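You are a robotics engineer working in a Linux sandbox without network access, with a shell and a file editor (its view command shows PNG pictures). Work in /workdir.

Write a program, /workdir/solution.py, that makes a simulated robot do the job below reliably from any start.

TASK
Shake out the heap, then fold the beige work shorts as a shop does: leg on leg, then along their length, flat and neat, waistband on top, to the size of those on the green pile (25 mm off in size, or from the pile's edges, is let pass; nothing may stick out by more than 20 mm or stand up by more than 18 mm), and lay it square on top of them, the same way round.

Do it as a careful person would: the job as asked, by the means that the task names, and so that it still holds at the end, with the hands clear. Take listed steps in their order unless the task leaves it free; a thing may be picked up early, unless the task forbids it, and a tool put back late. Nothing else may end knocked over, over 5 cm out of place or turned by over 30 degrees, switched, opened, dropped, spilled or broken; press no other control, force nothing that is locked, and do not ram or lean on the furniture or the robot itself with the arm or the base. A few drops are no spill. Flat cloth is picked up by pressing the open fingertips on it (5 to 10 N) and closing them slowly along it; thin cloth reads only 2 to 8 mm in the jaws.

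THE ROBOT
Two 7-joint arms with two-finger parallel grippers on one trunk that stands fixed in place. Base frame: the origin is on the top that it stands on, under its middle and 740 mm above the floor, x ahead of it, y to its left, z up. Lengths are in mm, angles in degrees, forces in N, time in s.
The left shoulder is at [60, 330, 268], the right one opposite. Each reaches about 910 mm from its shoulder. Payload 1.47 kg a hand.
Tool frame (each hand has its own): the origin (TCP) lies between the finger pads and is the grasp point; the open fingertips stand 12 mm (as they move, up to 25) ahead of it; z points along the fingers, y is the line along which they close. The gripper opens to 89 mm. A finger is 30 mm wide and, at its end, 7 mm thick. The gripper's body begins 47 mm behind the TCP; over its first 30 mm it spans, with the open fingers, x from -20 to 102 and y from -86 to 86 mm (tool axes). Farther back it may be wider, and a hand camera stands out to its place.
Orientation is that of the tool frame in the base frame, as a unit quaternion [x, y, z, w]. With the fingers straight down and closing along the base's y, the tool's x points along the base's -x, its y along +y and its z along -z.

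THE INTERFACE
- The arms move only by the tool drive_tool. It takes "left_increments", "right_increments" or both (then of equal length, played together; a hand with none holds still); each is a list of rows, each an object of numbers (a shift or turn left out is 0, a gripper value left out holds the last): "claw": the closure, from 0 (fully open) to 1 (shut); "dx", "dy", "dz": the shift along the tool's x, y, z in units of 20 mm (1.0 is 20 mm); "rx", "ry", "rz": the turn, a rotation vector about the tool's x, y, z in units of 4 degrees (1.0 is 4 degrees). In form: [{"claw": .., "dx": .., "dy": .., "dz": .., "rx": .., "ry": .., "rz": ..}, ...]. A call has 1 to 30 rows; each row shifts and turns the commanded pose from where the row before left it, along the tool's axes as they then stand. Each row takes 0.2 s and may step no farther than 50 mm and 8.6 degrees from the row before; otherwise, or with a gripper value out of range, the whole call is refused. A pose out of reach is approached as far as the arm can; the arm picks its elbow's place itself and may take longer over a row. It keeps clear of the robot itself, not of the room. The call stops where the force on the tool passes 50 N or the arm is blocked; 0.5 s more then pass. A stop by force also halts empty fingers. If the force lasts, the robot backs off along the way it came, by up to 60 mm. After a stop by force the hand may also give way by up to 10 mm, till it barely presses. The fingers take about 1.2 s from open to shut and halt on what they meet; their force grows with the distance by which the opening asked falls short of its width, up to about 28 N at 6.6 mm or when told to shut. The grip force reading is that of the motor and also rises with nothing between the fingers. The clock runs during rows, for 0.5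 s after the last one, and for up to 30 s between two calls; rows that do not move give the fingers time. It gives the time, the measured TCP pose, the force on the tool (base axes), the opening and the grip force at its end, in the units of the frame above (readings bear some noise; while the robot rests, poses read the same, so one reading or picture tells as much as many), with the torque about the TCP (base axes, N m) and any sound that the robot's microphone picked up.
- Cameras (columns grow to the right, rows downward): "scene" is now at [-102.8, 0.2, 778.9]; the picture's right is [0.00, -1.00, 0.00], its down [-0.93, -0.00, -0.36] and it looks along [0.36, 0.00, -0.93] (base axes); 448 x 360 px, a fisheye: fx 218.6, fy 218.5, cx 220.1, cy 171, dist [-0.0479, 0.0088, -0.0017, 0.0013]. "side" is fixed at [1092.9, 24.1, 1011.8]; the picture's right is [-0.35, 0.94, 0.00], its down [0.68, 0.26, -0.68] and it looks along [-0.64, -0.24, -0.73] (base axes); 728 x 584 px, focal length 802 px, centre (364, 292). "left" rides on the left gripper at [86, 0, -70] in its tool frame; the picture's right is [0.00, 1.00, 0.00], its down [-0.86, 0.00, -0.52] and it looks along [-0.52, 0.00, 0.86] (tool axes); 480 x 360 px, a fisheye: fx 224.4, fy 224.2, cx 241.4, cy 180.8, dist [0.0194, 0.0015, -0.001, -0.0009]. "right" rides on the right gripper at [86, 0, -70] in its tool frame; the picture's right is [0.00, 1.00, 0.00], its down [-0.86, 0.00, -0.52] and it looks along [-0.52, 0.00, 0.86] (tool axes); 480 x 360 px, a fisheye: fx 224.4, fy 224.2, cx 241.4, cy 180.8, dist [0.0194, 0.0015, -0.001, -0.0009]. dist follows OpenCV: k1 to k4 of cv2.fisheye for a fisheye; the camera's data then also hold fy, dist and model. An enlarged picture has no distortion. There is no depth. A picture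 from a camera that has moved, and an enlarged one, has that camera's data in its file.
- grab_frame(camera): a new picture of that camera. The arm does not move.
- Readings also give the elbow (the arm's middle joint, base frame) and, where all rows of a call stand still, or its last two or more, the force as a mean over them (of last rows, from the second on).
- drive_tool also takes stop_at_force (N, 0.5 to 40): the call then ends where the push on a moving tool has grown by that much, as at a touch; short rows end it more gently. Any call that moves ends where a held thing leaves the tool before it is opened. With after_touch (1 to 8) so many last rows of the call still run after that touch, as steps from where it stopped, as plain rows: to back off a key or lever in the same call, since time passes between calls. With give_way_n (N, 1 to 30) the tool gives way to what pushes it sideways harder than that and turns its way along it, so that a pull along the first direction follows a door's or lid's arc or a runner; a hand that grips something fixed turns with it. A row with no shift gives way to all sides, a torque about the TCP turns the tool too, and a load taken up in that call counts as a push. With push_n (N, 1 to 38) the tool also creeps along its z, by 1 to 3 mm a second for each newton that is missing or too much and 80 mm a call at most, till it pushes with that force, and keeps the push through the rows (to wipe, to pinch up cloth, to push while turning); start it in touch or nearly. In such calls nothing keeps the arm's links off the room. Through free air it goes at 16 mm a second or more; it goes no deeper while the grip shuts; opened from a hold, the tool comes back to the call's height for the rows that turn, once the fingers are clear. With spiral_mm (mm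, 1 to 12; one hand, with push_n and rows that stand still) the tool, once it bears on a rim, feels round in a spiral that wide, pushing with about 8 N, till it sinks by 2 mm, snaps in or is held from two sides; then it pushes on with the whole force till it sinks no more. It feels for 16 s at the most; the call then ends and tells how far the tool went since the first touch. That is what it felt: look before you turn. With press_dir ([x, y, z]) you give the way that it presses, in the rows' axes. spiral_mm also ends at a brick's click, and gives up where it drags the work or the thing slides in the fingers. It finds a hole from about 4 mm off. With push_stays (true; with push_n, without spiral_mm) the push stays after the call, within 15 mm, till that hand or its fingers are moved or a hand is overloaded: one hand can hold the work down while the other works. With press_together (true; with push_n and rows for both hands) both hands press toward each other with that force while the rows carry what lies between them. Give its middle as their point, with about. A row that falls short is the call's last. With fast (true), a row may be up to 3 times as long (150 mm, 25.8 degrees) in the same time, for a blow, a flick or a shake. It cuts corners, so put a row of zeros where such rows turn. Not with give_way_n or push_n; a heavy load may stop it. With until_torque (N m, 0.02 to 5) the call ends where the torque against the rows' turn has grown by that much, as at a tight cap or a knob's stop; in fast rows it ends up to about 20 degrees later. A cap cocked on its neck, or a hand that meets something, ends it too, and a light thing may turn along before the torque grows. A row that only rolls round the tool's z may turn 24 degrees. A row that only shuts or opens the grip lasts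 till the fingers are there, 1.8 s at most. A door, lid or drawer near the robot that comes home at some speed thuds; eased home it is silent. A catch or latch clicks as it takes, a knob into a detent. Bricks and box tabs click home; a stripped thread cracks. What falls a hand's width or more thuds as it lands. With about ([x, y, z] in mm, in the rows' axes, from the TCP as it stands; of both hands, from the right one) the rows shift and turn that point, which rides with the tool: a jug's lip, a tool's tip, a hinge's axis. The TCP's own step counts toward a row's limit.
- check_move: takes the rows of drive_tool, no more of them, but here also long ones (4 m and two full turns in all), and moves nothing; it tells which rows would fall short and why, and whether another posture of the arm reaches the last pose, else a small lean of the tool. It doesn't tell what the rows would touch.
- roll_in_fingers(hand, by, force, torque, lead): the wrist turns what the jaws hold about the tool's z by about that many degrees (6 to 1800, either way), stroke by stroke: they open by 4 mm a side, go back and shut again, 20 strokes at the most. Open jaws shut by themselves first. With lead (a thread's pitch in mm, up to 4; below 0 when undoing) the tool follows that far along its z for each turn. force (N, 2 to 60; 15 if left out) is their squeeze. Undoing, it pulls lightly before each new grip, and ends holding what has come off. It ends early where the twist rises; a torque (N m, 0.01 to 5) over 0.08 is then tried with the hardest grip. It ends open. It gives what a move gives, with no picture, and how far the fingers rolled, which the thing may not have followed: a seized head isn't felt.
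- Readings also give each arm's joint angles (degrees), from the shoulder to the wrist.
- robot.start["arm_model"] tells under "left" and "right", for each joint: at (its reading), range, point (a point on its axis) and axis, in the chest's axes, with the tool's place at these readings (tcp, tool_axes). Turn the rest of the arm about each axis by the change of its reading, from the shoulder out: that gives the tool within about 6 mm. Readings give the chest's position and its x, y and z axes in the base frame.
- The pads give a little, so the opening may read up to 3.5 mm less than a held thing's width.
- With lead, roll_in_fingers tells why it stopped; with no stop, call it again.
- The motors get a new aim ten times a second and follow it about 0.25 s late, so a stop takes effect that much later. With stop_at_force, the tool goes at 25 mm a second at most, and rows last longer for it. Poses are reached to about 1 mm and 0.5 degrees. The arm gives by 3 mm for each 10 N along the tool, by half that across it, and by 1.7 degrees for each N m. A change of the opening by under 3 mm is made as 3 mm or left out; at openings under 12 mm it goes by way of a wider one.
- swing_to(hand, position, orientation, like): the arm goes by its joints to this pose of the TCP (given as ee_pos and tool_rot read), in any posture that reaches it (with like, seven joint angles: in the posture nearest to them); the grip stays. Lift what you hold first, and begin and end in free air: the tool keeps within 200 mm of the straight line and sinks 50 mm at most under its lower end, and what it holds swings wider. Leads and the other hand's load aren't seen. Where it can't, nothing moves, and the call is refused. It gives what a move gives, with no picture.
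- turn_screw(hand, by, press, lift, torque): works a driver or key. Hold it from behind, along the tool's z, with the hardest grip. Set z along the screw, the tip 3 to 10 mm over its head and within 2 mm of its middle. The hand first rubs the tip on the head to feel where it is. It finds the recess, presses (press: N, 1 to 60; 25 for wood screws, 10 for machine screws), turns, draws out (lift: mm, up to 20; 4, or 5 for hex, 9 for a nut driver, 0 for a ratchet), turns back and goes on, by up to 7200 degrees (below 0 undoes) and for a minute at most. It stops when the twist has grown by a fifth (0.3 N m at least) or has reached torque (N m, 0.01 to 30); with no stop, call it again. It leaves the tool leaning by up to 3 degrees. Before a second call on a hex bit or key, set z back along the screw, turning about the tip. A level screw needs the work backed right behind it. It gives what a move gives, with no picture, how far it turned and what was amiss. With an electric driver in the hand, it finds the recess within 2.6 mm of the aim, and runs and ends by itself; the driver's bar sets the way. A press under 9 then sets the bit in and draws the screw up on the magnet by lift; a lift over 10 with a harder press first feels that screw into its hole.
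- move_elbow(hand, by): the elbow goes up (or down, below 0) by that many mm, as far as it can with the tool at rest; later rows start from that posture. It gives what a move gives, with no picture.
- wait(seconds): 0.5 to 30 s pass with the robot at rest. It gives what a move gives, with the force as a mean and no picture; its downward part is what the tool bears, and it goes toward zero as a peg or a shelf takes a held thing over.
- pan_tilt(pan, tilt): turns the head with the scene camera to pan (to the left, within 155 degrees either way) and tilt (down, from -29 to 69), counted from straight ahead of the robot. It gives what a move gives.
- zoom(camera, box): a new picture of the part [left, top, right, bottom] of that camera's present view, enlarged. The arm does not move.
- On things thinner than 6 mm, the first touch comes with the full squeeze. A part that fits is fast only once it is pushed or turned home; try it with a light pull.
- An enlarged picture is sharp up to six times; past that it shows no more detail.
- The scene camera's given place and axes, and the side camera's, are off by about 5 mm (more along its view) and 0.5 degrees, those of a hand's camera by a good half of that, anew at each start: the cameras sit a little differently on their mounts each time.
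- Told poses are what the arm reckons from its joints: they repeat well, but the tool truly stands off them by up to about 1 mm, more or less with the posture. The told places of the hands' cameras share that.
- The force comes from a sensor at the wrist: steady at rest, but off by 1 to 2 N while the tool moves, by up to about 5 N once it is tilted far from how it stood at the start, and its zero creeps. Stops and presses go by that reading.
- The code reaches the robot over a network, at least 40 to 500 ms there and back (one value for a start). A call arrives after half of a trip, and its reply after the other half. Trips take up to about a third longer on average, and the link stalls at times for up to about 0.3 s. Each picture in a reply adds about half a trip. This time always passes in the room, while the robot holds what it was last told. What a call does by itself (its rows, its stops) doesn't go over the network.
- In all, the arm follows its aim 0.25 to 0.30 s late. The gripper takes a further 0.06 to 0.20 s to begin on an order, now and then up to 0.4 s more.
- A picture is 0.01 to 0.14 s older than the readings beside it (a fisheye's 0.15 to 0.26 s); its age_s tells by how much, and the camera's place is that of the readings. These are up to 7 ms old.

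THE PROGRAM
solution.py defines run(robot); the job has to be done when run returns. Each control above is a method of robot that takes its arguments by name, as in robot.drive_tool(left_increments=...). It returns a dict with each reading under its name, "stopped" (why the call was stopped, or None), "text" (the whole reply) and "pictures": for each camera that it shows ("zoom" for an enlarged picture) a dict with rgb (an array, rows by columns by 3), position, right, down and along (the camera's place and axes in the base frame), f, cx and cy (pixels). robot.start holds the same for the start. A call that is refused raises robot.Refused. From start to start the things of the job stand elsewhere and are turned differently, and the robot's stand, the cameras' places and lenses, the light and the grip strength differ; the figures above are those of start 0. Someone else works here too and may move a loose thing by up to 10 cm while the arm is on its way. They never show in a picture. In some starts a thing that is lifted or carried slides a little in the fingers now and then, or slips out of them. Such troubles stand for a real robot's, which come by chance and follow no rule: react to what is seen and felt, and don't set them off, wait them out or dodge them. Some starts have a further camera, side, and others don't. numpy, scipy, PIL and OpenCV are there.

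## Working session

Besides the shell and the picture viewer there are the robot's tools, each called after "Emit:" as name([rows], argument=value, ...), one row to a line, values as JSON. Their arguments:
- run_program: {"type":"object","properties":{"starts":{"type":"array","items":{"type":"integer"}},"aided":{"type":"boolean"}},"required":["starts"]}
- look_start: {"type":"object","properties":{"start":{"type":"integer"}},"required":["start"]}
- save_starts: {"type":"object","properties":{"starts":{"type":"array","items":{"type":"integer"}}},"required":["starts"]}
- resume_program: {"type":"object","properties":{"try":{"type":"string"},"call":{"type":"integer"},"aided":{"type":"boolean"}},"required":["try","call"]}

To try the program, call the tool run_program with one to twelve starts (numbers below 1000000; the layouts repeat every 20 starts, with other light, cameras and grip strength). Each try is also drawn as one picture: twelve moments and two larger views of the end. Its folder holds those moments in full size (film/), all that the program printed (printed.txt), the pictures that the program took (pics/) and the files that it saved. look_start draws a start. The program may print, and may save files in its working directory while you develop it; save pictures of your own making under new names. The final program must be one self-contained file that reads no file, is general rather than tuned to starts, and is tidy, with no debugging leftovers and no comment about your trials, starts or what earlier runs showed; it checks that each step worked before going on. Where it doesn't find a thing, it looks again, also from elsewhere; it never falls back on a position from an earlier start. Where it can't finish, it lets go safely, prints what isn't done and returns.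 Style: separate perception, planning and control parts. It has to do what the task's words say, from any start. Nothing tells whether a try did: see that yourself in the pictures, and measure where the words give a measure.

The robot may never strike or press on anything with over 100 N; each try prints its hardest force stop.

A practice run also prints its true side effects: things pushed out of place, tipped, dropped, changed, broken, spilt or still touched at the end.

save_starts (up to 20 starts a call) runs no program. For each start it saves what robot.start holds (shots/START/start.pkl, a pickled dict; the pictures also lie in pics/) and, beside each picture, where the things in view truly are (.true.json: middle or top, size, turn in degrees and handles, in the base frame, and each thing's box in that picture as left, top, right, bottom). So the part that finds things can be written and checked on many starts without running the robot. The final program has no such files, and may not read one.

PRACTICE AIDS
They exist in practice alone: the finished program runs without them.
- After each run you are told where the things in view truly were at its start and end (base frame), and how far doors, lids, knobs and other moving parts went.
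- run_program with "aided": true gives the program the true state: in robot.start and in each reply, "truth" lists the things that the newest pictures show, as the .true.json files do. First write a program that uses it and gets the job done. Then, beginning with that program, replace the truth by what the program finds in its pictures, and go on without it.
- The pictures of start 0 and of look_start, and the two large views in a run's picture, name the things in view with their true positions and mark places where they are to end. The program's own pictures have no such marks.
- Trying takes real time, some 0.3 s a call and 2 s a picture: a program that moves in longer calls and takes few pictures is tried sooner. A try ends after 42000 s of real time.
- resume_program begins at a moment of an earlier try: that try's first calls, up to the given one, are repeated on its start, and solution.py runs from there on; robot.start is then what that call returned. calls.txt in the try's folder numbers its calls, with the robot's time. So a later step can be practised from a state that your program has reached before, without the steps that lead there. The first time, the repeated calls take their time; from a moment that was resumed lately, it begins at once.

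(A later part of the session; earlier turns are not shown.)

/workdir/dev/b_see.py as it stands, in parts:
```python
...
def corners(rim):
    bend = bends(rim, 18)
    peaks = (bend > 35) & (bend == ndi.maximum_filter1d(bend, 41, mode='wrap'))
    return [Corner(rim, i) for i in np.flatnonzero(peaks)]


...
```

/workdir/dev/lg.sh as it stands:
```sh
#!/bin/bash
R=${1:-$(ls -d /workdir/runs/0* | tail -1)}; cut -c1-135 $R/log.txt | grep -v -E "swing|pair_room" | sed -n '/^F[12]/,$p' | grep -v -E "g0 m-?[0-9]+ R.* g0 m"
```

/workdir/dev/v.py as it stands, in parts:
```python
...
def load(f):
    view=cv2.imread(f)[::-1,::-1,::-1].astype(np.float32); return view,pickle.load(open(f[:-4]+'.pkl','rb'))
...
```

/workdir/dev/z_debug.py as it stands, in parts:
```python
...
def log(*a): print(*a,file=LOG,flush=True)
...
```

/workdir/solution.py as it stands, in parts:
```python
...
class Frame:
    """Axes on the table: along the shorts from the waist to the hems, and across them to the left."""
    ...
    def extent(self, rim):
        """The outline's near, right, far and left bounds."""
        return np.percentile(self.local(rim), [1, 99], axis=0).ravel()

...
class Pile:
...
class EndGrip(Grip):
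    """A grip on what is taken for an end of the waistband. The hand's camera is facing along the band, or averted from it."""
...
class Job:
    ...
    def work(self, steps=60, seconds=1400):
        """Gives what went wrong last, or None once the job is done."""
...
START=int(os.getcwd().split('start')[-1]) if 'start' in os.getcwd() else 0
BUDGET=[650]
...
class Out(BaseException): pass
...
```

```bash
cd /workdir; sed -n 330,620p dev/d_job.py; cat dev/z_debug.py dev/x_exp.py
```

```text
        arms.move({hand: [ways[1] - [0, 0, 70, 0, 0, 0], ways[1]] * 2}, step=100, fast=True)
        arms.move({hand: ways[2:3]})
        arms.call('wait', seconds=.5)
        arms.move({hand: ways[3:]}, room=10)
        if not isinstance(grip, EndGrip):
            self.let_go([hand])

    def take_and_trail(self, grip):
        self.take([grip], {grip.hand: trail_path(grip, grip.above(TOUCH_Z), self.edge, self.pile)})
        self.trail(grip)

    def is_fresh(self, xy):
        """Whether these places are off the pile and have not been tried."""
        return np.all([self.pile.beyond(xy) > 15] + [np.linalg.norm(xy - place, axis=-1) > 45 for place in self.tried], 0)

    def ease(self, grip):
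        """How well a hand gets at its grip, with the other hand parked. Fingers that lean out of the cloth pinch badly."""
        parked = self.arms.chains[other(grip.hand)].best_posture([PARK[other(grip.hand)]])[0]
        room, lean = self.arms.foresee(grip.hand, grip.approach(), parked)[1], grip.above(TOUCH_Z)[4:]
        return min(room, 35) - np.linalg.norm(lean) - 6 * max(0, -lean @ grip.inward)

    def easiest(self, kind, spot):
        """This kind of grip with the hand that gets at the spot better, or None if neither does."""
        eases = {grip: self.ease(grip) for grip in (kind(hand, spot) for hand in HANDS[::1 if spot.tip[1] > -80 else -1])}
        log('eases', spot.tip, [(grip.hand, round(grip.yaw), round(ease)) for grip, ease in eases.items()])
        return max(eases, key=eases.get) if max(eases.values()) > 0 else None

    def likely_ends(self, scene):
        """Gives, the likeliest first, the corners not yet tried that may be ends of the waistband."""
        corners = sorted(scene.corners, key=Corner.merit, reverse=True)
        just_left = [scene.corner_at(place) for place in self.ends.values() if corners]
        for corner in just_left + [corner for corner in corners if self.hold is None or corner.is_likely()]:
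            if self.is_fresh(corner.tip):
                self.tried.append(corner.tip)
                yield corner

    def take_from_heap(self, scene):
        """Takes a likely end of the waistband, with the camera facing along the band, or fetches it for the hand of that side."""
        for corner in self.likely_ends(scene):
            own, helper = EndGrip(corner.hand(), corner, bearing(corner.band)), Grip(other(corner.hand()), corner)
            log('first', own.hand, own.xy, own.yaw, bearing(corner.inward), 'ease', self.ease(own), self.ease(helper))
            if self.ease(own) > 15:
                return self.take_and_trail(own)
            if self.ease(helper) > -10:
                return self.fetch(helper, scene)
        self.hang_by_far_tip(scene)

    def take_one_end(self, scene):
        for corner in self.likely_ends(scene):
            if grip := self.easiest(EndGrip, corner):
                return self.take_and_trail(grip)
        self.hang_by_far_tip(scene)

    def fetch(self, grip, scene):
        ways = {grip.hand: fetching_path(grip, scene.points.mean(0))}
        self.take([grip], ways)
        self.arms.move(ways, step=30)
        self.tried, self.ends = [], {grip.hand: self.arms.tip(grip.hand)}
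        self.let_go([grip.hand])

    def hang_by_far_tip(self, scene):
        """Trails the shorts by the place farthest from the last hold. From a hem, an end of the waistband hangs low."""
        distances = np.linalg.norm(scene.rim - (BASE['right'] if self.hold is None else self.hold), axis=1)
        for _ in range(8):
            tip = Corner(scene.rim, np.argmax(distances * self.is_fresh(scene.rim) * (scene.rim[:, 0] < self.edge - 40)))
            self.tried.append(tip.tip)
            log('far tip')
            if grip := self.easiest(partial(Grip, bite=PLEAT), tip):
                return self.take_and_trail(grip)
        self.tried = []
        self.pull_out(scene, (350, 0), 0)

    def pull_out(self, scene, near, level):
        """Takes the shorts by a tuft well inside their outline, and trails them over the table."""
        hand = 'left' if scene.points[:, 1].mean() > 0 else 'right'
        log('pull_out', hand)
        self.take_and_trail(Grip(hand, scene.thick_spot(near), TUFT, level=level))

    def take_other_end(self, scene):
        """Takes the waistband's far end and spreads the shorts. If it is hidden, they are trailed again another way round."""
        anchor, holder = self.anchor, self.arms.tip(self.anchor.hand)
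        merit = partial(far_end_merit, holder=holder, scene=scene, trails=anchor.trails)
        corner = max((corner for corner in scene.corners if self.is_fresh(corner.tip)), key=merit, default=None)
        log('far ends', np.array([merit(corner) for corner in scene.corners]))
        if corner is None or merit(corner) < -3:
            mistaken = any(corner.is_sure() and np.linalg.norm(corner.tip - holder) > WAIST + 40 for corner in scene.corners)
            if not mistaken and anchor.trails < len(TURNS[anchor.camera]):
                return self.trail(anchor)
            self.let_go([anchor.hand])
            return self.take_one_end(scene)
        if len(corner.free_edges) == 1 and not self.drawn_out:
            return self.draw_out(BrimGrip(other(anchor.hand), corner))
        self.tried.append(corner.tip)
        corner.band = unit(holder - corner.tip)
        log('second', corner.tip, np.linalg.norm(corner.tip - holder))
        self.take_and_spread([anchor, EndGrip(other(anchor.hand), corner, bearing(-corner.band))])

    def draw_out(self, grip):
        self.drawn_out, ways = True, {grip.hand: grip.drawing_path()}
        log('draw_out', grip.xy)
        self.take([grip], ways)
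        self.arms.move(ways, step=20)
        self.let_go([grip.hand])

    def take_and_spread(self, grips):
        """Spreads the shorts by these two grips. If they turn out not to be the waistband's ends, one of them trails on."""
        spread, new = Spread(self.edge, self.pile, grips), [grip for grip in grips if grip.hand not in self.arms.holding]
        self.take(new, {grip.hand: [grip.above(200), *spread.preview[grip.hand]] for grip in new})
        if self.stretches_as_waistband(spread):
            return self.shake_and_lay(spread)
        kept, dropped = grips if grips[0].trails < 3 else grips[::-1]
        self.arms.move(spread.ways(spread.hang, np.clip(self.arms.span() - 60, 190, 300)))
        self.let_go([dropped.hand])
        self.trail(kept)

    def stretches_as_waistband(self, spread):
        """Lifts the shorts with both hands and feels whether there is a waist's width of cloth between them."""
        arms = self.arms
        arms.move({hand: [reach(hand, arms.tip(hand), 200, arms.pose(hand)[3])] for hand in HANDS})
        arms.move(spread.ways(spread.hang, np.clip(arms.span() - 10, 190, 320)))
        for hand in HANDS:
            arms.make_room(hand, spread.preview[hand], 15)
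        span = self.stretch(heading(90), TENSION, WAIST + 35)
        log('span', span - 3)
        return WAIST - 50 < span < WAIST + 20

    def shake_and_lay(self, spread):
        arms, span = self.arms, self.arms.span() - 3
        self.spreads += 1
        for grip in arms.holding.values():
            grip.trails = 0
        arms.move(spread.ways(spread.hang, span - 10))
        trouble(self, 'spread')  # debug
        arms.move(spread.ways(spread.shake, span - 10), step=120, fast=True)
        arms.move(spread.ways(spread.draw, span), step=35)
        self.ends = {hand: arms.tip(hand) for hand in HANDS}
        self.tried, self.hold = [], np.mean(list(self.ends.values()), 0)
        self.let_go()

    def shake_out(self):
        """One step toward shorts that lie flat. Gives their lay once they do."""
        scene = self.survey()
        if self.pile is None:
            self.find_pile(GRID[largest(scene.colours['green'])])
        if self.anchor:
            return self.take_other_end(scene)
        if np.mean(self.pile.beyond(scene.points) < 0) > .25:
            return self.pull_out(self.look_at_packet(), self.pile.frame.place(0, 150), PILE_TOP + 15)
        if len(self.ends) == 2 and scene.corners:
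            lay = Lay(scene, self.ends)
            if lay.is_flat():
                return lay
            if not lay.is_wide():
                self.ends = {}
            if lay.shows_waist() and self.spreads < 2:
                return self.take_and_spread([EndGrip(hand, lay.corners[hand], 90) for hand in HANDS[::-1]])
        return self.take_from_heap(scene) if self.hold is None else self.take_one_end(scene)

    # Folding

    def fold_leg_on_leg(self, lay):
        """Turns the right half over onto the left one. Gives the halved shorts as they then lie."""
        frame = lay.frame
        along = min(420, frame.local(np.array([self.edge - 30, frame.origin[1] - 270]))[0])
        grips = [Grip('right', frame.edge_spot(lay.scene.rim, along, -1)), EndGrip('left', lay.corners['right'])]
        ways = {grip.hand: turning_path(grip, frame, {'left': 0, 'right': 25}[grip.hand]) for grip in grips}
        log('F1')
        self.arms.stretched = {'right'}
        self.take(grips, ways)
        self.ends = {}
        trouble(self, 'F1', ways=ways)  # debug
        self.arms.move(ways, step=30)
        self.let_go()
        self.find_pile(self.pile.points)
        halved, _ = self.look('right', [frame.place(210, 150), *LOOKOUTS], partial(Scene, level=18))
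        note(self, halved, 'half')
        if lay.halving_error(halved) > 35:
            raise Setback('the legs do not lie on each other')
        return halved

    def fold_onto_pile(self, lay, halved):
        """Lifts the halved shorts by both ends of the second fold and draws the two hanging parts onto the pile."""
        arms, pile, grips = self.arms, self.pile, cross_fold_grips(lay, halved)
        lift = {grip.hand: lifting_path(grip, lay.frame, pile) for grip in grips}
        log('F2', [grip.spot.tip for grip in grips])
        arms.stretched = {'right'}
        self.take(grips, {hand: lift[hand] + laying_path(hand, pile, 200) for hand in HANDS})
        arms.move(lift, step=30)
        span = self.stretch(lay.frame.axes[1], 2.5, arms.span() + 200) - 4
        log('span', span)
        ways = {hand: laying_path(hand, pile, span) for hand in HANDS}
        arms.move({hand: way[:1] for hand, way in ways.items()}, step=30)
        trouble(self, 'F2')  # debug
        arms.move({hand: way[1:] for hand, way in ways.items()}, step=25)
        self.let_go(z=220)

    # Flattening

    def pat(self, places, turn):
        arms, yaw = self.arms, self.pile.frame.angle + turn
        ends = patting_path([places[0], places[-1]], yaw)
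        arms.begin('left', [ends[0] + [0, 0, 90, 0, 0, 0], *ends])
        arms.jaws({'left': 0})
        for first in range(0, len(places), 4):
            try:
                arms.move({'left': patting_path(places[first:first + 4], yaw)}, step=49)
            except Setback:
                log('HARD PAT')
                arms.rise(['left'])
        arms.rise(['left'], 220)

    def measure_relief(self, packet):
        near, right, far, left = packet.extent
        bounds = np.array([packet.frame.place(along, across) for along in (near, far) for across in (right, left - 25)])
        views = [viewpoint(packet.frame.place(*place), 340) for place in ((210, 55), (210, 195), (100, 125))]
        self.arms.begin('left', views)
        self.arms.jaws({'left': 80})
        pictures = []
        for view in views:
            self.arms.move({'left': [view]})
            pictures.append(self.enlarge('left', box_over(self.picture('left'), bounds, PILE_TOP + 35)))
        keep_stereo(self, packet, pictures)  # debug
        return Relief(packet, pictures)

    def pat_flat(self, packet):
        """Pats the whole top, then the humps that are left. Gives how far the highest one still stands up."""
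        places = patting_places(packet)
        for turn in (90, 0, 90, 45, 0):
            self.pat(places, turn)
            relief = self.measure_relief(packet)
            if relief.rise.max() < 13:
                break
            places = relief.humps(10)
        return relief.rise.max()

    def checked_packet(self, most):
        """Looks at the shorts on the pile, and once more from elsewhere before it finds them badly laid."""
        for aside in (0, 90):
            packet = self.look_at_packet(aside)
            if packet.misfit <= most:
                return packet
        self.folded = False
        raise Setback(f'the folded shorts are {packet.misfit:.0f} mm off the edges or the size of the pile')

    def advance(self):
        """Does the next step. True once the job is done."""
        if self.folded:
            self.pat_flat(self.checked_packet(28))
            return bool(self.checked_packet(25))
        if lay := self.shake_out():
            self.fold_onto_pile(lay, self.fold_leg_on_leg(lay))
            self.folded = True
        return False

    def work(self, steps=60, seconds=1400):
        """Gives what went wrong last, or None once the job is done."""
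        failure, setbacks = 'the shorts do not come to lie flat', 0
        for _ in range(steps):
            if self.arms.state['clock'] > seconds and not self.folded or setbacks > 8:
                break
            try:
                if setbacks:
                    self.recover(keep=setbacks < 3)
                if self.advance():
                    return None
                setbacks = 0
            except Setback as setback:
                log('SETBACK', setback)
                failure, setbacks = str(setback), setbacks + 1
                if setbacks > 1:
                    self.ends.pop('left', None)
                elif not isinstance(setback, Miss):
                    self.tried = self.tried[:-1]
        return failure

    def clear_away(self):
        for step in (self.recover, partial(self.recover, keep=False), *(partial(self.park, hand) for hand in HANDS)):
            with suppress(Setback):
                step()


def run(robot):
    job = Job(robot)
    failure = job.work()
    job.clear_away()
    if failure:
        print(f'Not done: the shorts do not lie folded on the pile; {failure}.')


import time, pickle, os
T0=time.time(); LOG=open('log.txt','w'); np.set_printoptions(precision=1,suppress=True,linewidth=250)
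START=int(os.getcwd().split('start')[-1]) if 'start' in os.getcwd() else 0
BUDGET=[650]
def log(*a): print(*a,file=LOG,flush=True)
class Out(BaseException): pass
_call=Arms.call
def call(self,name,**k):
    try: st=_call(self,name,**k)
    except Refusal as e: log('REFUSED',name,k.get('hand'),np.round(k.get('position',0)),np.round(k.get('like',0)),e); raise
    log('t=%.1f r=%.0f %s'%(self.state['clock'],time.time()-T0,name[:5]),*['%s%s F%s w%.1f g%.0f m%.0f'%(h[0].upper(),np.round(self.pose(h)).astype(int).tolist(),self.read(h,'contact_force'),self.read(h,'width'),self.read(h,'grasp_force'),self.chains[h].room(self.read(h,'joint angles'))) for h in HANDS],(st or '')[:100],'|',*[self.read(h,'joint angles').round().astype(int).tolist() for h in HANDS],'gap %.0f'%gap(*[self.chains[h].body(self.read(h,'joint angles')) for h in HANDS]))
    return st
Arms.call=call
def truth(rep,name='beige'):
    t=[t for t in rep.get('truth',[]) or [] if name in t['name']]
    return max(t,key=lambda k:k['centre'][2]) if t else None
LAST={}
def _enlarge(self,hand,box):
    rep=self.robot.zoom(camera=hand,box=box)
    for n in ('beige','green'):
        if truth(rep,n): LAST[n]=truth(rep,n)
    return rep['pictures']['zoom']
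Job.enlarge=_enlarge
def brief(t):
    if t: log('   own',np.array(t['own_corners']).astype(int).tolist(),'neck',t['neck'],'open',t['lies_open'],'top',t['top_z'],'corners',np.array(t['corners']).astype(int).tolist())
    return t
NS=[0]
def keep(view,info=None):
    NS[0]+=1; cv2.imwrite('view%02d.png'%NS[0],np.clip(view,0,255).astype(np.uint8)[::-1,::-1,::-1]); pickle.dump(info,open('view%02d.pkl'%NS[0],'wb'))
def note(job,sc,tag):
    t=LAST.pop('beige',None); p=job.pile
    keep(sc.view,dict(t=t,V=tag,edge=job.edge,green=LAST.get('green'),pile=p and p.rim,frame=p and (p.frame.origin,p.frame.angle),corners=[dict(c.__dict__) for c in sc.corners]))
    def lab(c):
        if not t: return ''
        d=np.linalg.norm(np.array(t['own_corners'])[:,:2]-c.tip,axis=1); return 'hhAB'[d.argmin()] if d.min()<26 else '-'
    log('VIEW',NS[0],tag,'t=%.0f'%job.arms.state['clock'],*(['%s%s w%.0f a%.0f'%(lab(c),c.tip.round().astype(int),c.stitches,c.angle) for c in sc.corners] if tag=='survey' else [])); brief(t)
    if tag=='survey' and job.arms.state['clock']>BUDGET[0]: raise Out()
def peek(job,box=None):
    brief(truth(job.robot.zoom(camera='scene',box=box) if box else job.robot.grab_frame(camera='left')))
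_run=run
def run(robot):
    if 'arm_model' not in robot.start: robot.start['arm_model']=pickle.load(open('/workdir/shots/3/start.pkl','rb'))['arm_model']
    vary()
    try: _run(robot)
    except Out: log('OUT OF BUDGET')
NST=[0]
def keep_stereo(job,packet,pictures):
    NST[0]+=1; t=LAST.get('beige'); log('STEREO',NST[0],'t=%.0f'%job.arms.state['clock'],'top',t and t['top_z'])
    pickle.dump((pictures,packet.frame.origin,packet.frame.angle,t,packet.rim),open('stereo_%d.pkl'%NST[0],'wb'))
PLAN={}
def vary():
    PLAN.update({101:{'post':1,'pull':1},112:{'post':1},105:{'post':1,'pull':1},107:{'post':1,'pull':1},110:{'respread':1,'post':1},
      108:{'hang':1},113:{'hang':1},102:{'hang':1},114:{'spread':'left'},116:{'spread':'right'},106:{'F1':'right'},109:{'F2':'left'}}.get(START,{}))
    BUDGET[0]=620
    log('VARY',PLAN)
def trouble(job,stage,hand=None,ways=None):
    if stage not in PLAN: return
    who=PLAN.pop(stage); hand=hand or who; a=job.arms
    if ways: a.move({h:w[:2] for h,w in ways.items()},step=30)
    log('DROP',stage,hand); a.jaws({hand:25}); a.call('wait',seconds=.5); a.jaws({hand:0}); a.check_hold()
_flat=Lay.is_flat
Lay.is_flat=lambda s:_flat(s) and not PLAN.pop('respread',0)
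_shake=Job.shake_out
def shake_out(job):
    lay=_shake(job)
    if lay:
        log('FLAT t=%.0f'%job.arms.state['clock'])
        if job.arms.state['clock']>420: raise Out()
    return lay
Job.shake_out=shake_out
def side_look(job):
    job.park('left'); job.robot.pan_tilt(pan=30,tilt=60); rep=job.robot.grab_frame(camera='scene'); brief(truth(rep))
    for cam,p in (('scene',rep['pictures']['scene']),('side',job.robot.start['pictures'].get('side'))):
        if p: brief(truth(job.robot.zoom(camera=cam,box=box_round(p,job.pile.points.mean(0),200))))
_adv=Job.advance
def advance(job):
    done=_adv(job)
    if done:
        log('DONE t=%.0f'%job.arms.state['clock'])
        if PLAN.pop('post',0):
            side_look(job); job.arms.call('wait',seconds=10); log('AFTER WAIT'); p=job.look_at_packet()
            if START in (112,110):
                job.pat_flat(p); log('SECOND PAT'); job.look_at_packet()
        if PLAN.pop('pull',0): job.folded=False; return False
    return done
Job.advance=advance
```

```bash
cd /workdir; cat dev/x_r.py; cat dev/mk.sh; cat tmp/smoke.py; cat tmp/lg.sh; ls runs | tail -30; nproc; free -g
```

```text
def vary(): pass
def trouble(*a,**k): pass
import glob
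def resume(robot):
    job=Job(robot); f=[f for f in sorted(glob.glob('/workdir/runs/037_start%d/view*.pkl'%START)) if pickle.load(open(f,'rb'))['V']=='half'][-1]; i=pickle.load(open(f,'rb'))
    p=job.pile=Pile.__new__(Pile); p.frame=Frame(*i['frame']); p.rim=p.points=i['pile']; p.extent=p.frame.extent(p.rim); job.edge=i['edge']
    return job,job.arms,p.frame
NP=[0]
def snap(job,hand,box,tag):
    rep=job.robot.zoom(camera=hand,box=box); p=rep['pictures']['zoom']; NP[0]+=1; cv2.imwrite('snap%02d_%s.png'%(NP[0],tag),p['rgb'][...,::-1]); t=truth(rep); log('SNAP',tag,t and t['top_z']); return p
def hands(job,tag):
    for h in HANDS: snap(job,h,[110,110,370,330],tag+h[0])
def side(job):
    a=job.arms; F=job.pile.frame; job.park('left'); P=lambda z:pose(F.place(140,-230),z,F.angle-90,55*F.axes[1])
    a.begin('right',[P(190),P(115)]); a.jaws({'right':89}); a.move({'right':[P(115)]})
    p=snap(job,'right',[130,130,350,210],'raw'); S=np.arange(-30,310,.5); Z=np.arange(110,0,-.5)
    uv=np.array([project(p,F.origin+np.stack([S,0*S+120],-1)@F.axes,z) for z in Z],np.float32); im=cv2.remap(p['rgb'],uv[...,0],uv[...,1],cv2.INTER_CUBIC)[...,::-1].copy()
    for z in (32,50,66): im[int((110-z)*2),::6]=(0,0,255)
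    cv2.imwrite('snap%02d_side.png'%NP[0],im); log('cam',p['position']); a.move({'right':[P(220)]}); job.park('right')



def grain(picture, xy, z):
    uv = project(picture, xy, z).astype(np.float32)
    light = np.log(cv2.remap(picture['rgb'], uv[..., 0], uv[..., 1], cv2.INTER_LINEAR).mean(-1, dtype=np.float32) + 8)
    fine = cv2.GaussianBlur(light, (0, 0), .8) - cv2.GaussianBlur(light, (0, 0), 5)
    return fine / np.sqrt(cv2.GaussianBlur(fine ** 2, (0, 0), 5) + 1e-6)
def stereo(job,packet,tag):
    a=job.arms; F=job.pile.frame; out=[]
    W=lambda s,c:pose(F.place(s,c)-[75,0],340,0,(25,0))
    V=[W(190,55),W(190,195),W(80,125)]
    a.begin('left',V); a.jaws({'left':89})
    for v in V:
        a.move({'left':[v]}); wide=job.robot.grab_frame(camera='left')['pictures']['left']
        uv=project(wide,np.array([F.place(s,k) for s in (0,285) for k in (-5,275)]),55)
        out.append(job.enlarge('left',np.r_[uv.min(0),uv.max(0)].round().astype(int).tolist()))
    pickle.dump((out,F.origin,F.angle,LAST.get('beige'),packet.rim),open('stereo_%s.pkl'%tag,'wb'))
    xy=F.origin+np.stack(np.meshgrid(np.arange(-5,290.),np.arange(-5,280.),indexing='ij'),-1)@F.axes; Z=np.arange(30.,96); sc=[]
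    for z in Z:
        w=[grain(p,xy,z) for p in out]; sc.append(cv2.GaussianBlur(w[0]*w[1]+w[1]*w[2]+w[0]*w[2],(0,0),6)/3)
    good=(np.max(sc,0)>.5)&(at(ndi.distance_transform_edt(packet.cloth),xy)>6); h=Z[np.argmax(sc,0)]
    flat=np.median(h[good]); h=cv2.GaussianBlur(ndi.median_filter(np.where(good,h-flat,0),9),(0,0),2); humps=[]
    while h.max()>10 and len(humps)<12:
        i=np.unravel_index(h.argmax(),h.shape); humps.append(xy[i]); log('hump',F.local(xy[i]),h.max()); h[np.linalg.norm(xy-xy[i],axis=-1)<22]=0
    log('flat',flat); return humps
def vpats(job,places,z0=62):
    a=job.arms; F=job.pile.frame
    P=lambda xy,z: reach('left',xy,z,F.angle+90)
    a.begin('left',[P(places[0],200),P(F.place(260,250),58),P(F.place(20,20),58)]); a.jaws({'left':0})
    for k in range(0,len(places),4):
        try: a.move({'left':[P(xy,z) for xy in places[k:k+4] for z in (z0+49,z0+49,z0,z0,z0,z0+49,z0+49)]},step=49.9)
        except Setback as e: log('HARD',e); a.rise(['left'])
        if k%8==4: peek(job)
    a.rise(['left'],220); peek(job)
def _run(robot):
    job,a,F=resume(robot); pile=job.pile; a.holding={h:None for h in HANDS}; a.stretched={'right'}; span=a.span()
    a.move({h:laying_path(h,pile,span)[1:] for h in HANDS},step=25)
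    job.let_go(z=220); p=job.look_at_packet(); stereo(job,p,'a'); near,right,far,_=p.extent; places=[]
    for i,al in enumerate([near+25,near+75,far-150,far-115,far-88,far-62,far-36,far-10]):
        places+=[F.place(al,right+c) for c in np.linspace(18,np.interp(al,(near,far-50),(160,243)),4 if i<2 else 5 if i<4 else 6)][::(-1)**i]
    vpats(job,places); p=job.look_at_packet(); humps=stereo(job,p,'b')
    if humps: vpats(job,sorted(humps,key=lambda k:k[0])); p=job.look_at_packet(); stereo(job,p,'c')
#!/bin/bash
cd /workdir/dev; cat a_head.py b_see.py c_arms.py d_job.py z_debug.py ${1:-x_exp.py} > ../solution.py; python3 -m pyflakes ../solution.py 2>/dev/null | head; python3 -c "import ast;ast.parse(open('../solution.py').read())"
# whole flow on the kinematic mock with saved views in place of looks
exec(open('/workdir/dev/mock.py').read())
import glob
R=sys.argv[1]; order=[int(k) for k in sys.argv[2].split(',')]; drops=dict(d.split('=') for d in sys.argv[3:])
log=lambda *a:print('  ',*[str(x)[:60] for x in a]) if a[0] not in ('make_room','pair_room','half right') else None
def load(k):
    f='%s/view%02d.png'%(R,k); return cv2.imread(f)[::-1,::-1,::-1].astype(np.float32),pickle.load(open(f[:-4]+'.pkl','rb'))
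cur=[None]; plan_view=lambda *a:cur[0][0]
class M(Mock):
    w={'left':4.5,'right':4.5}
    def rep(s,st=None):
        r=Mock.rep(s,st); r.update({h+'_width':s.w[h] for h in HANDS}); return r
    def drive_tool(s,**k):
        if 'push_n' in k: s.w.update({h:4.5 for h in HANDS if h+'_increments' in k})
        return Mock.drive_tool(s,**k)
    def zoom(s,**k): return {'pictures':{'zoom':None}}
r=M(); j=Job(r); r.job=j; j.confirm=lambda g:None; box_round=lambda *a:None
def look(hand,places,kind):
    goto(j,hand,places[0])
    if kind is Pile: cur[0]=load(1)
    else: k=order.pop(0); print('VIEW',k); cur[0]=load(k)
    return kind([]),None
j.look=look
def examine(c,p):
    o=min(cur[0][1]['corners'],key=lambda o:np.linalg.norm(o['tip']-c.tip)); c.stitches=o.get('stitches',0); c.band=o['band']
Corner.examine=examine
def trouble(job,stage,hand=None,ways=None):
    if stage in drops:
        who=drops.pop(stage); hand=hand or who
        if ways: job.arms.move({h:w[:2] for h,w in ways.items()},step=30)
        print('DROP',stage,hand); r.w[hand]=0; job.arms.call('wait'); job.arms.check_hold()
try: print('result',j.work()); j.clear_away()
except IndexError as e:
    if order: raise
    print('out of views')
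r.report('end')
sed 's/ |.* gap/ gap/; s/r=[0-9]* //; s/^   own.*top/   top/; s/ corners.*//; s/ m-\?[0-9]* / /g' $1/log.txt | grep -v "swing\|pair_room" | cut -c1-170
036_start86
036_start87
036_start88
036_start90
036_start93
036_start94
036_start96
037_start101
037_start102
037_start105
037_start106
037_start107
037_start108
037_start109
037_start110
037_start112
037_start113
037_start114
037_start116
038_start102
039_start114
040_start102
041_start102
042_start114
043_start102
044_start102
045_start102
046_start114
047_start102
048_start114
2
               total        used        free      shared  buff/cache   available
Mem:               3           0           3           0           0           3
Swap:              0           0           0
```

```bash
cd /workdir; for s in 107 114 116; do echo == $s; sed -n 25,42p runs/037_start$s/calls.txt | cut -c1-120; grep -v "^t=\|pair_room\|^confirm\|^make_room" runs/037_start$s/log.txt | sed 's/\(\.[0-9]\)[0-9]*/\1/g; s/^   own.*top/   top/; s/ corners.*//' | cut -c1-190 | head -16; done
```

```text
== 107
25 42.1 s drive_tool
26 43.0 s drive_tool
27 44.4 s drive_tool
28 45.7 s drive_tool
29 48.1 s drive_tool
30 51.1 s drive_tool
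31 53.5 s drive_tool
32 55.4 s drive_tool
33 56.5 s wait
34 62.2 s drive_tool
35 64.8 s swing_to
36 65.7 s drive_tool
37 65.8 s grab_frame
38 67.0 s zoom
39 67.2 s zoom
40 68.4 s zoom
41 68.6 s zoom
42 68.8 s zoom
VARY {'post': 1, 'pull': 1}
VIEW 1 survey t=8 -[ 312 -266] w8 a119 B[ 361 -334] w10 a93 -[ 487 -407] w3 a122 -[ 582 -320] w23 a122 -[ 569 -183] w15 a119 -[ 521 -152] w3 a97 A[ 327 -186] w1 a130
   top 111.0
pile [341.9 232.8] 1.5 [ -1.   -0.7 273.5 301.7]
first right [ 369.9 -328.4] 121.3 31.3 ease 35.0 20.2
trail right facing 0
VIEW 2 survey t=66 -[576 -92] w1 a132 -[499 156] w0 a118 -[381  40] w2 a90 A[357 -85] w1 a108
   top 59.0
far ends [-13.5 -38.2  -1.5   1.2]
second [357.1 -85.5] 259.4
MISS [('left', Bite(opening=32.0, inset=11.0, sweep=0.0, tilt=0.0, thickness=1.0), array(0.))]
span 284.7
trail right facing 90
VIEW 3 survey t=132 -[558 -78] w2 a132 -[559 -40] w1 a115 -[586  65] w1 a99 -[589 161] w4 a98 h[530 190] w0 a88 -[486 183] w1 a109 A[362  32] w0 a115 -[317  13] w4 a119
   top 71.0
far ends [-13.9  -7.7 -26.8 -47.1 -50.7 -46.2  -8.1  -7.7]
== 114
25 28.3 s drive_tool
26 29.7 s drive_tool
27 41.2 s drive_tool
28 42.0 s drive_tool
29 43.3 s drive_tool
30 44.8 s drive_tool
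31 47.3 s drive_tool
32 51.2 s drive_tool
33 53.4 s drive_tool
34 55.4 s drive_tool
35 56.5 s wait
36 62.3 s drive_tool
37 64.8 s swing_to
38 65.7 s drive_tool
39 65.8 s grab_frame
40 66.9 s zoom
41 67.1 s zoom
42 68.4 s zoom
VARY {'spread': 'left'}
VIEW 1 survey t=8 B[ 360 -211] w11 a96 -[ 421 -318] w2 a89 -[ 454 -332] w1 a133 -[ 565 -303] w6 a105 -[ 614 -185] w14 a114 -[ 586 -137] w2 a94 -[ 567 -126] w9 a121 A[406 -69] w0 a126 -[ 352 
   top 111.0
pile [283.4 298.7] -0.5 [ -0.7  -0.7 273.3 301.5]
first right [ 370.8 -211.3] 89.8 -0.1 ease 35.0 35.0
trail right facing 0
VIEW 2 survey t=66 -[579  -2] w1 a129 h[491 253] w4 a91 -[366 178] w3 a105 A[349 -61] w8 a110
   top 61.0
far ends [-23.3 -55.9 -35.4   6.5]
second [348.6 -61.4] 282.9
span 309.2
trail right facing 90
VIEW 3 survey t=113 h[475 265] w1 a83 h[397  44] w3 a138 A[316  29] w31 a93
   top 59.0
far ends [-66.  -18.3   7.6]
second [316.1  29. ] 355.4
== 116
25 27.2 s drive_tool
26 37.1 s drive_tool
27 38.0 s drive_tool
28 39.3 s drive_tool
29 40.8 s drive_tool
30 43.2 s drive_tool
31 46.9 s drive_tool
32 48.4 s drive_tool
33 50.7 s drive_tool
34 51.8 s wait
35 57.6 s drive_tool
36 60.4 s swing_to
37 61.2 s drive_tool
38 61.4 s grab_frame
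39 62.6 s zoom
40 62.8 s zoom
41 64.0 s zoom
42 64.2 s zoom
VARY {'spread': 'right'}
VIEW 1 survey t=8 B[ 328 -207] w13 a96 -[ 402 -304] w1 a92 -[ 541 -271] w22 a115 -[ 577 -151] w18 a118 -[ 544 -105] w5 a101 h[507 -81] w4 a119 A[357 -59] w1 a129 -[ 310 -126] w15 a116
   top 111.0
pile [312.3 303.5] -3.0 [ -0.6  -1.5 275.6 304.4]
first right [ 339.3 -205.5] 96.1 6.1 ease 35.0 35.0
trail right facing 0
VIEW 2 survey t=61 -[570  28] w0 a133 h[507 260] w4 a73 -[384 216] w4 a111 A[334 -63] w10 a108
   top 60.0
far ends [-30.7 -70.8 -45.5   8.6]
second [334.  -62.7] 285.4
MISS [('left', Bite(opening=32.0, inset=11.0, sweep=0.0, tilt=0.0, thickness=1.0), array(0.))]
span 305.9
trail right facing 90
VIEW 3 survey t=138 -[546 -70] w1 a108 -[549 272] w0 a126 h[457 278] w2 a90 -[407  52] w4 a129 A[322  33] w9 a96
   top 70.0
far ends [ -6.7 -77.3 -67.4 -15.7  -2.7]
```

```bash
cd /workdir; cp dev/x_r.py dev/x_r_old.py; cat > dev/x_r.py <<'EOF'
def vary(): pass
def trouble(*a,**k): pass
import glob
def resume(robot,k=2,run='037'):
    job=Job(robot); i=pickle.load(open('/workdir/runs/%s_start%d/view%02d.pkl'%(run,START,k),'rb'))
    p=job.pile=Pile.__new__(Pile); p.frame=Frame(*i['frame']); p.rim=p.points=i['pile']; p.extent=p.frame.extent(p.rim); job.edge=i['edge']
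    return job,job.arms,p.frame
_st=Job.stretches_as_waistband
def st(job,spread):
    _st(job,spread); raise Out()
Job.stretches_as_waistband=st
def _run(robot):
    job,a,F=resume(robot); g=EndGrip.__new__(EndGrip); g.hand,g.camera,g.trails='right','facing',1
    a.holding={'right':g}; BUDGET[0]=a.state['clock']+90
    job.work()
EOF
dev/mk.sh x_r.py; python3 tmp/undef.py solution.py; python3 dev/v.py 3 0.5 runs/037_start107/view02.png runs/037_start114/view02.png runs/037_start116/view02.png
```

```text
unused globals ['glob', 'peek']
unused members []
unknown members []
```

View /workdir/tmp/m.png

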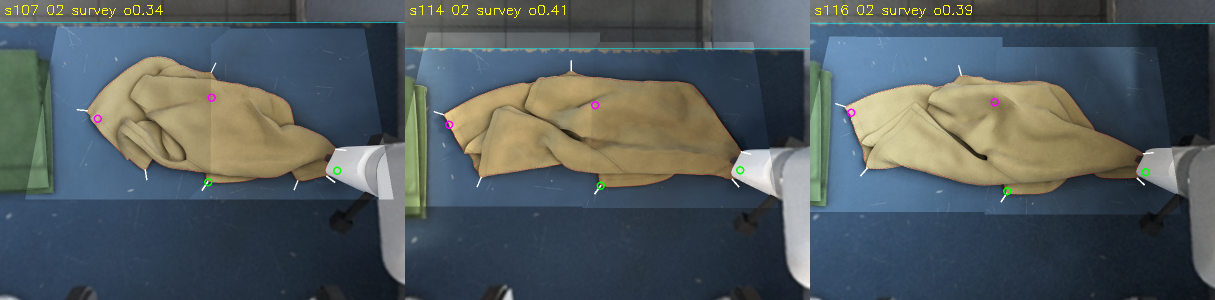

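Emit:
resume_program(try="037_start107", call=34, aided=true)

```text
start 107: the program ran to its end; ended at 126 s after 43 calls; force stops 0; side effects: work shorts is still touched; picture: runs/049_start107/film.png
truly, at the start (base frame, mm): beige work shorts middle [451.0, -267.0, 30.0], its own corners (two of the hem, then the upper outer ends) [[499.0, -255.0, 1.0], [451.0, -154.0, 1.0], [335.0, -181.0, 4.0], [369.0, -320.0, 3.0]], the middle of its top edge [397.0, -201.0, 1.0], 19% lying open
truly, at the end (base frame, mm): beige work shorts middle [428.0, -35.0, 309.0], its own corners (two of the hem, then the upper outer ends) [[411.0, -259.0, 89.0], [390.0, 177.0, 66.0], [419.0, 149.0, 536.0], [413.0, -194.0, 530.0]], the middle of its top edge [379.0, -30.0, 486.0], 17% lying open
```

Emit:
resume_program(try="037_start116", call=35, aided=true)

```text
start 116: the program ran to its end; ended at 119 s after 43 calls; force stops 0; side effects: work shorts is still touched; picture: runs/050_start116/film.png
truly, at the start (base frame, mm): beige work shorts middle [439.0, -186.0, 30.0], its own corners (two of the hem, then the upper outer ends) [[488.0, -193.0, 1.0], [482.0, -82.0, 1.0], [366.0, -62.0, 4.0], [343.0, -204.0, 3.0]], the middle of its top edge [415.0, -105.0, 1.0], 19% lying open
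truly, at the end (base frame, mm): beige work shorts middle [425.0, 24.0, 302.0], its own corners (two of the hem, then the upper outer ends) [[403.0, -199.0, 74.0], [392.0, 238.0, 63.0], [422.0, 199.0, 534.0], [409.0, -147.0, 531.0]], the middle of its top edge [376.0, 25.0, 473.0], 15% lying open
```

```bash
cd /workdir; cat > tmp/ev.sh <<'EOF'
for d in "$@"; do echo "== $d"; grep -v "^t=\|pair_room\|^confirm\|^make_room" $d/log.txt | sed 's/\(\.[0-9]\)[0-9]*/\1/g; s/^   own.*top/   top/; s/ corners.*//' | cut -c1-${W:-170}; done
EOF
sh tmp/ev.sh runs/049_start107 runs/050_start116; python3 dev/v.py 2 0.7 runs/049_start107/view0[12].png runs/050_start116/view0[12].png
```

```text
== runs/049_start107
VIEW 1 survey t=67 -[576 -91] w1 a129 -[499 156] w2 a119 -[381  41] w2 a89 A[357 -86] w2 a107
   top 59.0
far ends [-12.4 -37.5  -1.5   1.8]
draw_out [355.4 -96.5]
VIEW 2 survey t=93 -[536 -85] w2 a122 h[508 154] w1 a107 -[360  63] w2 a93 A[296 -79] w10 a76
   top 52.0
far ends [-10.6 -46.4  -7.3   7.8]
second [296.4 -78.8] 278.1
span 335.7
OUT OF BUDGET
== runs/050_start116
VIEW 1 survey t=61 -[570  28] w0 a132 h[507 260] w4 a76 -[385 217] w8 a118 A[334 -63] w12 a109
   top 60.0
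far ends [-30.5 -70.6 -46.    8.8]
draw_out [332.3 -73.6]
VIEW 2 survey t=86 -[560  33] w1 a109 h[506 245] w1 a68 -[379 215] w3 a112 A[273 -52] w29 a77
   top 57.0
far ends [-22.2 -68.2 -45.9  20.5]
second [273.2 -51.6] 311.9
span 340.7
OUT OF BUDGET
```

View /workdir/tmp/m.png

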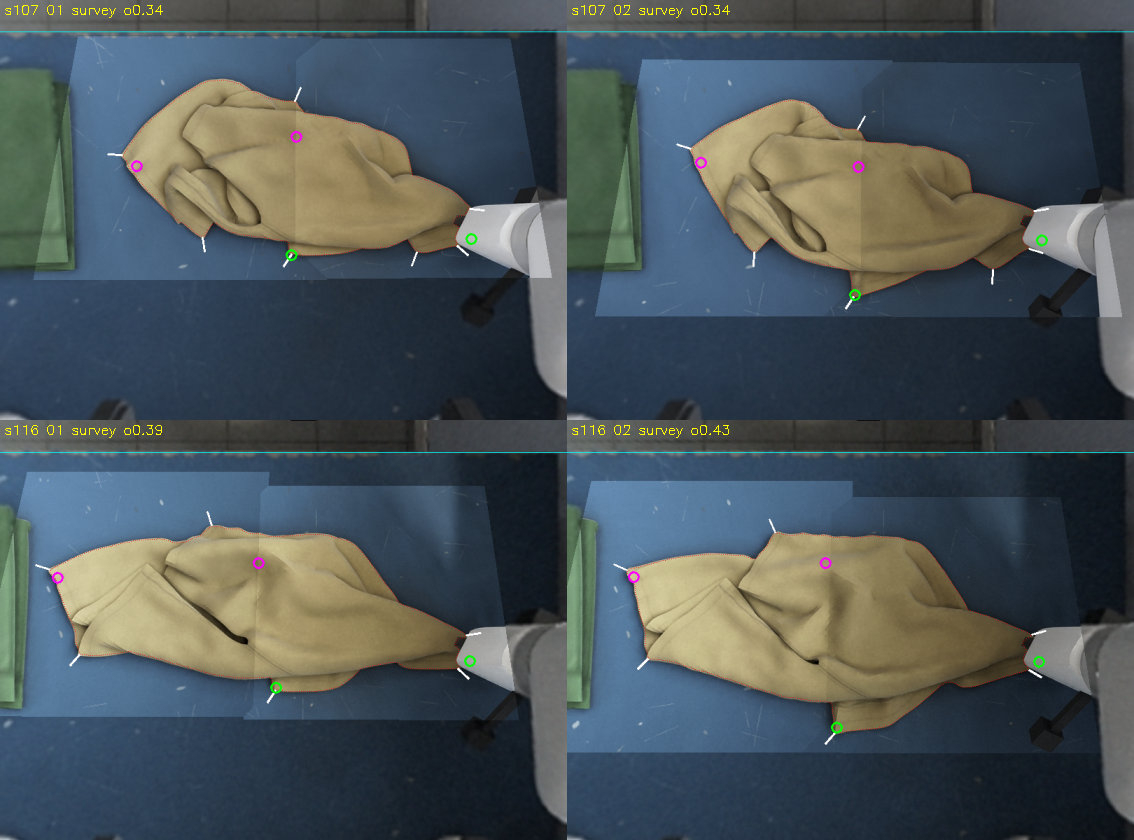

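```bash
cd /workdir; for s in 101 102 105 108 110 112 113 114 116 106 109; do echo == $s; grep "^errors\|^lay\|FLAT\|DONE\|SETBACK\|pull_out\|^span" runs/037_start$s/log.txt | sed 's/\(\.[0-9]\)[0-9]*/\1/g' | cut -c1-140; done; sh tmp/ev.sh runs/047_start102 runs/048_start114 | grep "errors\|top\|=="
```

```text
== 101
span 348.9
lay [201.3 158.2] [ 198.5 -194.7] 352.9 [199.9 -28.3] 0.0 8.7 506.0
FLAT t=158
span 219.2
errors near right far left strayed [-2.6  4.3 14.1 11.9  0. ] 16.7
errors near right far left strayed [ 4.   2.1 18.4 10.6  0. ] 18.3
DONE t=339
errors near right far left strayed [ 3.6  2.3 18.1 10.8  0. ] 18.1
errors near right far left strayed [ 3.3  2.3 18.3 10.9  0. ] 18.3
pull_out left
== 102
SETBACK the right hand has lost the shorts
span 358.7
lay [224.2 136.1] [ 212.  -224.7] 360.9 [217.7 -52.3] -2.9 8.4 511.6
FLAT t=207
span 220.8
errors near right far left strayed [-4.7  2.2 -0.2  2.5  0. ] 4.6
errors near right far left strayed [ 4.8 -1.4  6.3  1.3  0. ] 6.3
DONE t=392
== 105
span 360.9
lay [201.3 172.2] [ 196.7 -194.2] 366.4 [198.9 -15. ] -1.2 6.9 519.6
FLAT t=136
span 198.7
errors near right far left strayed [-1.   1.7 -0.5  5.4  0. ] 5.3
errors near right far left strayed [ 2.9 -4.2  3.8  4.8  0. ] 8.9
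DONE t=344
errors near right far left strayed [ 2.9 -4.5  4.2  4.8  0. ] 9.3
errors near right far left strayed [ 2.9 -4.1  4.6  4.9  0. ] 9.0
pull_out left
== 108
SETBACK the right hand has lost the shorts
span 278.0
SETBACK the right hand has lost the shorts
span 315.6
span 327.9
lay [235.4 119.6] [ 239.6 -236. ] 355.5 [237.5 -58.2] 1.6 6.8 481.3
span 334.3
== 110
span 357.8
lay [204.7 160.5] [ 202.9 -200.4] 360.9 [203.8 -32. ] 0.2 5.4 517.0
span 364.4
lay [202.8 170.9] [ 200.1 -183.7] 354.6 [201.5 -16.4] 0.5 8.1 513.0
FLAT t=210
span 223.3
errors near right far left strayed [10.   1.1 -9.1 21.9  0. ] 21.8
errors near right far left strayed [12.6 -5.1  3.6 19.6  0. ] 24.7
DONE t=423
errors near right far left strayed [12.6 -4.6  3.6 19.9  0. ] 24.4
errors near right far left strayed [17.  -5.2  9.8 18.9  0. ] 24.1
== 112
span 356.3
lay [208.2 161. ] [ 198.  -203.6] 364.7 [202.8 -31.3] -2.0 12.6 512.5
FLAT t=156
span 219.2
errors near right far left strayed [-2.9  3.  -0.8 -8.4  0. ] 11.3
errors near right far left strayed [ 7.  -3.6  4.1 -9.5  0. ] 9.5
DONE t=352
errors near right far left strayed [ 7.1 -4.3  4.2 -9.8  0. ] 9.8
errors near right far left strayed [ 12.2  -5.   11.4 -11.3   0. ] 12.1
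== 113
SETBACK the right hand has lost the shorts
span 314.9
span 297.6
span 328.8
lay [222.4 153.6] [ 201.1 -199.7] 353.9 [211.6 -27. ] -2.4 9.4 522.7
FLAT t=346
span 231.6
errors near right far left strayed [ 5.7 -6.7  1.8  6.5  0. ] 13.1
errors near right far left strayed [13.7 -2.   9.8  4.9  0. ] 13.7
DONE t=520
== 114
span 309.2
span 340.6
SETBACK the left hand has lost the shorts
span 352.2
lay [203.  167.2] [ 205.2 -201.1] 368.2 [204.1 -18.9] 1.3 10.0 520.2
FLAT t=282
span 211.7
errors near right far left strayed [-3.2  2.6  1.8  3.1  0. ] 5.0
errors near right far left strayed [-14.    4.5   2.   -0.3   0. ] 16.0
DONE t=491
== 116
span 305.9
span 347.4
SETBACK the right hand has lost the shorts
span 328.8
lay [205.8 170. ] [ 203.4 -203.3] 373.2 [204.6 -16.7] -0.8 9.4 518.5
FLAT t=280
span 199.7
errors near right far left strayed [-13.6  10.7  -0.4   9.3   0. ] 13.5
errors near right far left strayed [-8.4 10.5 -0.2  9.1  0. ] 10.4
DONE t=492
== 106
span 359.8
lay [239.4 111.3] [ 237.5 -251.5] 362.7 [238.4 -78.1] -0.2 5.8 515.0
FLAT t=138
SETBACK the right hand has lost the shorts
span 375.5
lay [219.7 117.8] [ 274.8 -279.5] 401.0 [246.9 -70.9] 1.8 94.2 497.7
span 404.9
span 364.9
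SETBACK the right hand has lost the shorts
== 109
span 357.3
lay [208.8 164.6] [ 204.6 -198.6] 363.2 [206.6 -25. ] -0.6 8.5 509.9
FLAT t=160
span 215.5
SETBACK the left hand has lost the shorts
span 355.3
lay [211.2 176.1] [ 213.1 -195.3] 371.4 [212.2 -11.6] 0.2 10.9 515.8
FLAT t=475
== runs/047_start102
   top 79.0
errors near right far left strayed [-4.3  1.7  0.3  1.8  0. ] 4.6
   top 79.0
   top 80.0
   top 76.0
   top 72.0
   top 66.0
   top 66.0
   top 66.0
errors near right far left strayed [-4.8  0.9 -0.1  2.1  0. ] 4.8
   top 63.0
   top 63.0
   top 63.0
errors near right far left strayed [-5.   0.8 -0.5  3.   0. ] 5.0
== runs/048_start114
   top 84.0
errors near right far left strayed [-6.4  5.5  1.6  3.6  0. ] 8.0
   top 84.0
   top 83.0
   top 82.0
   top 74.0
   top 73.0
   top 73.0
   top 73.0
errors near right far left strayed [-11.5   5.1   4.1   2.1   0. ] 15.5
   top 72.0
   top 69.0
   top 69.0
errors near right far left strayed [-11.3   6.1   4.2   3.    0. ] 15.5
```

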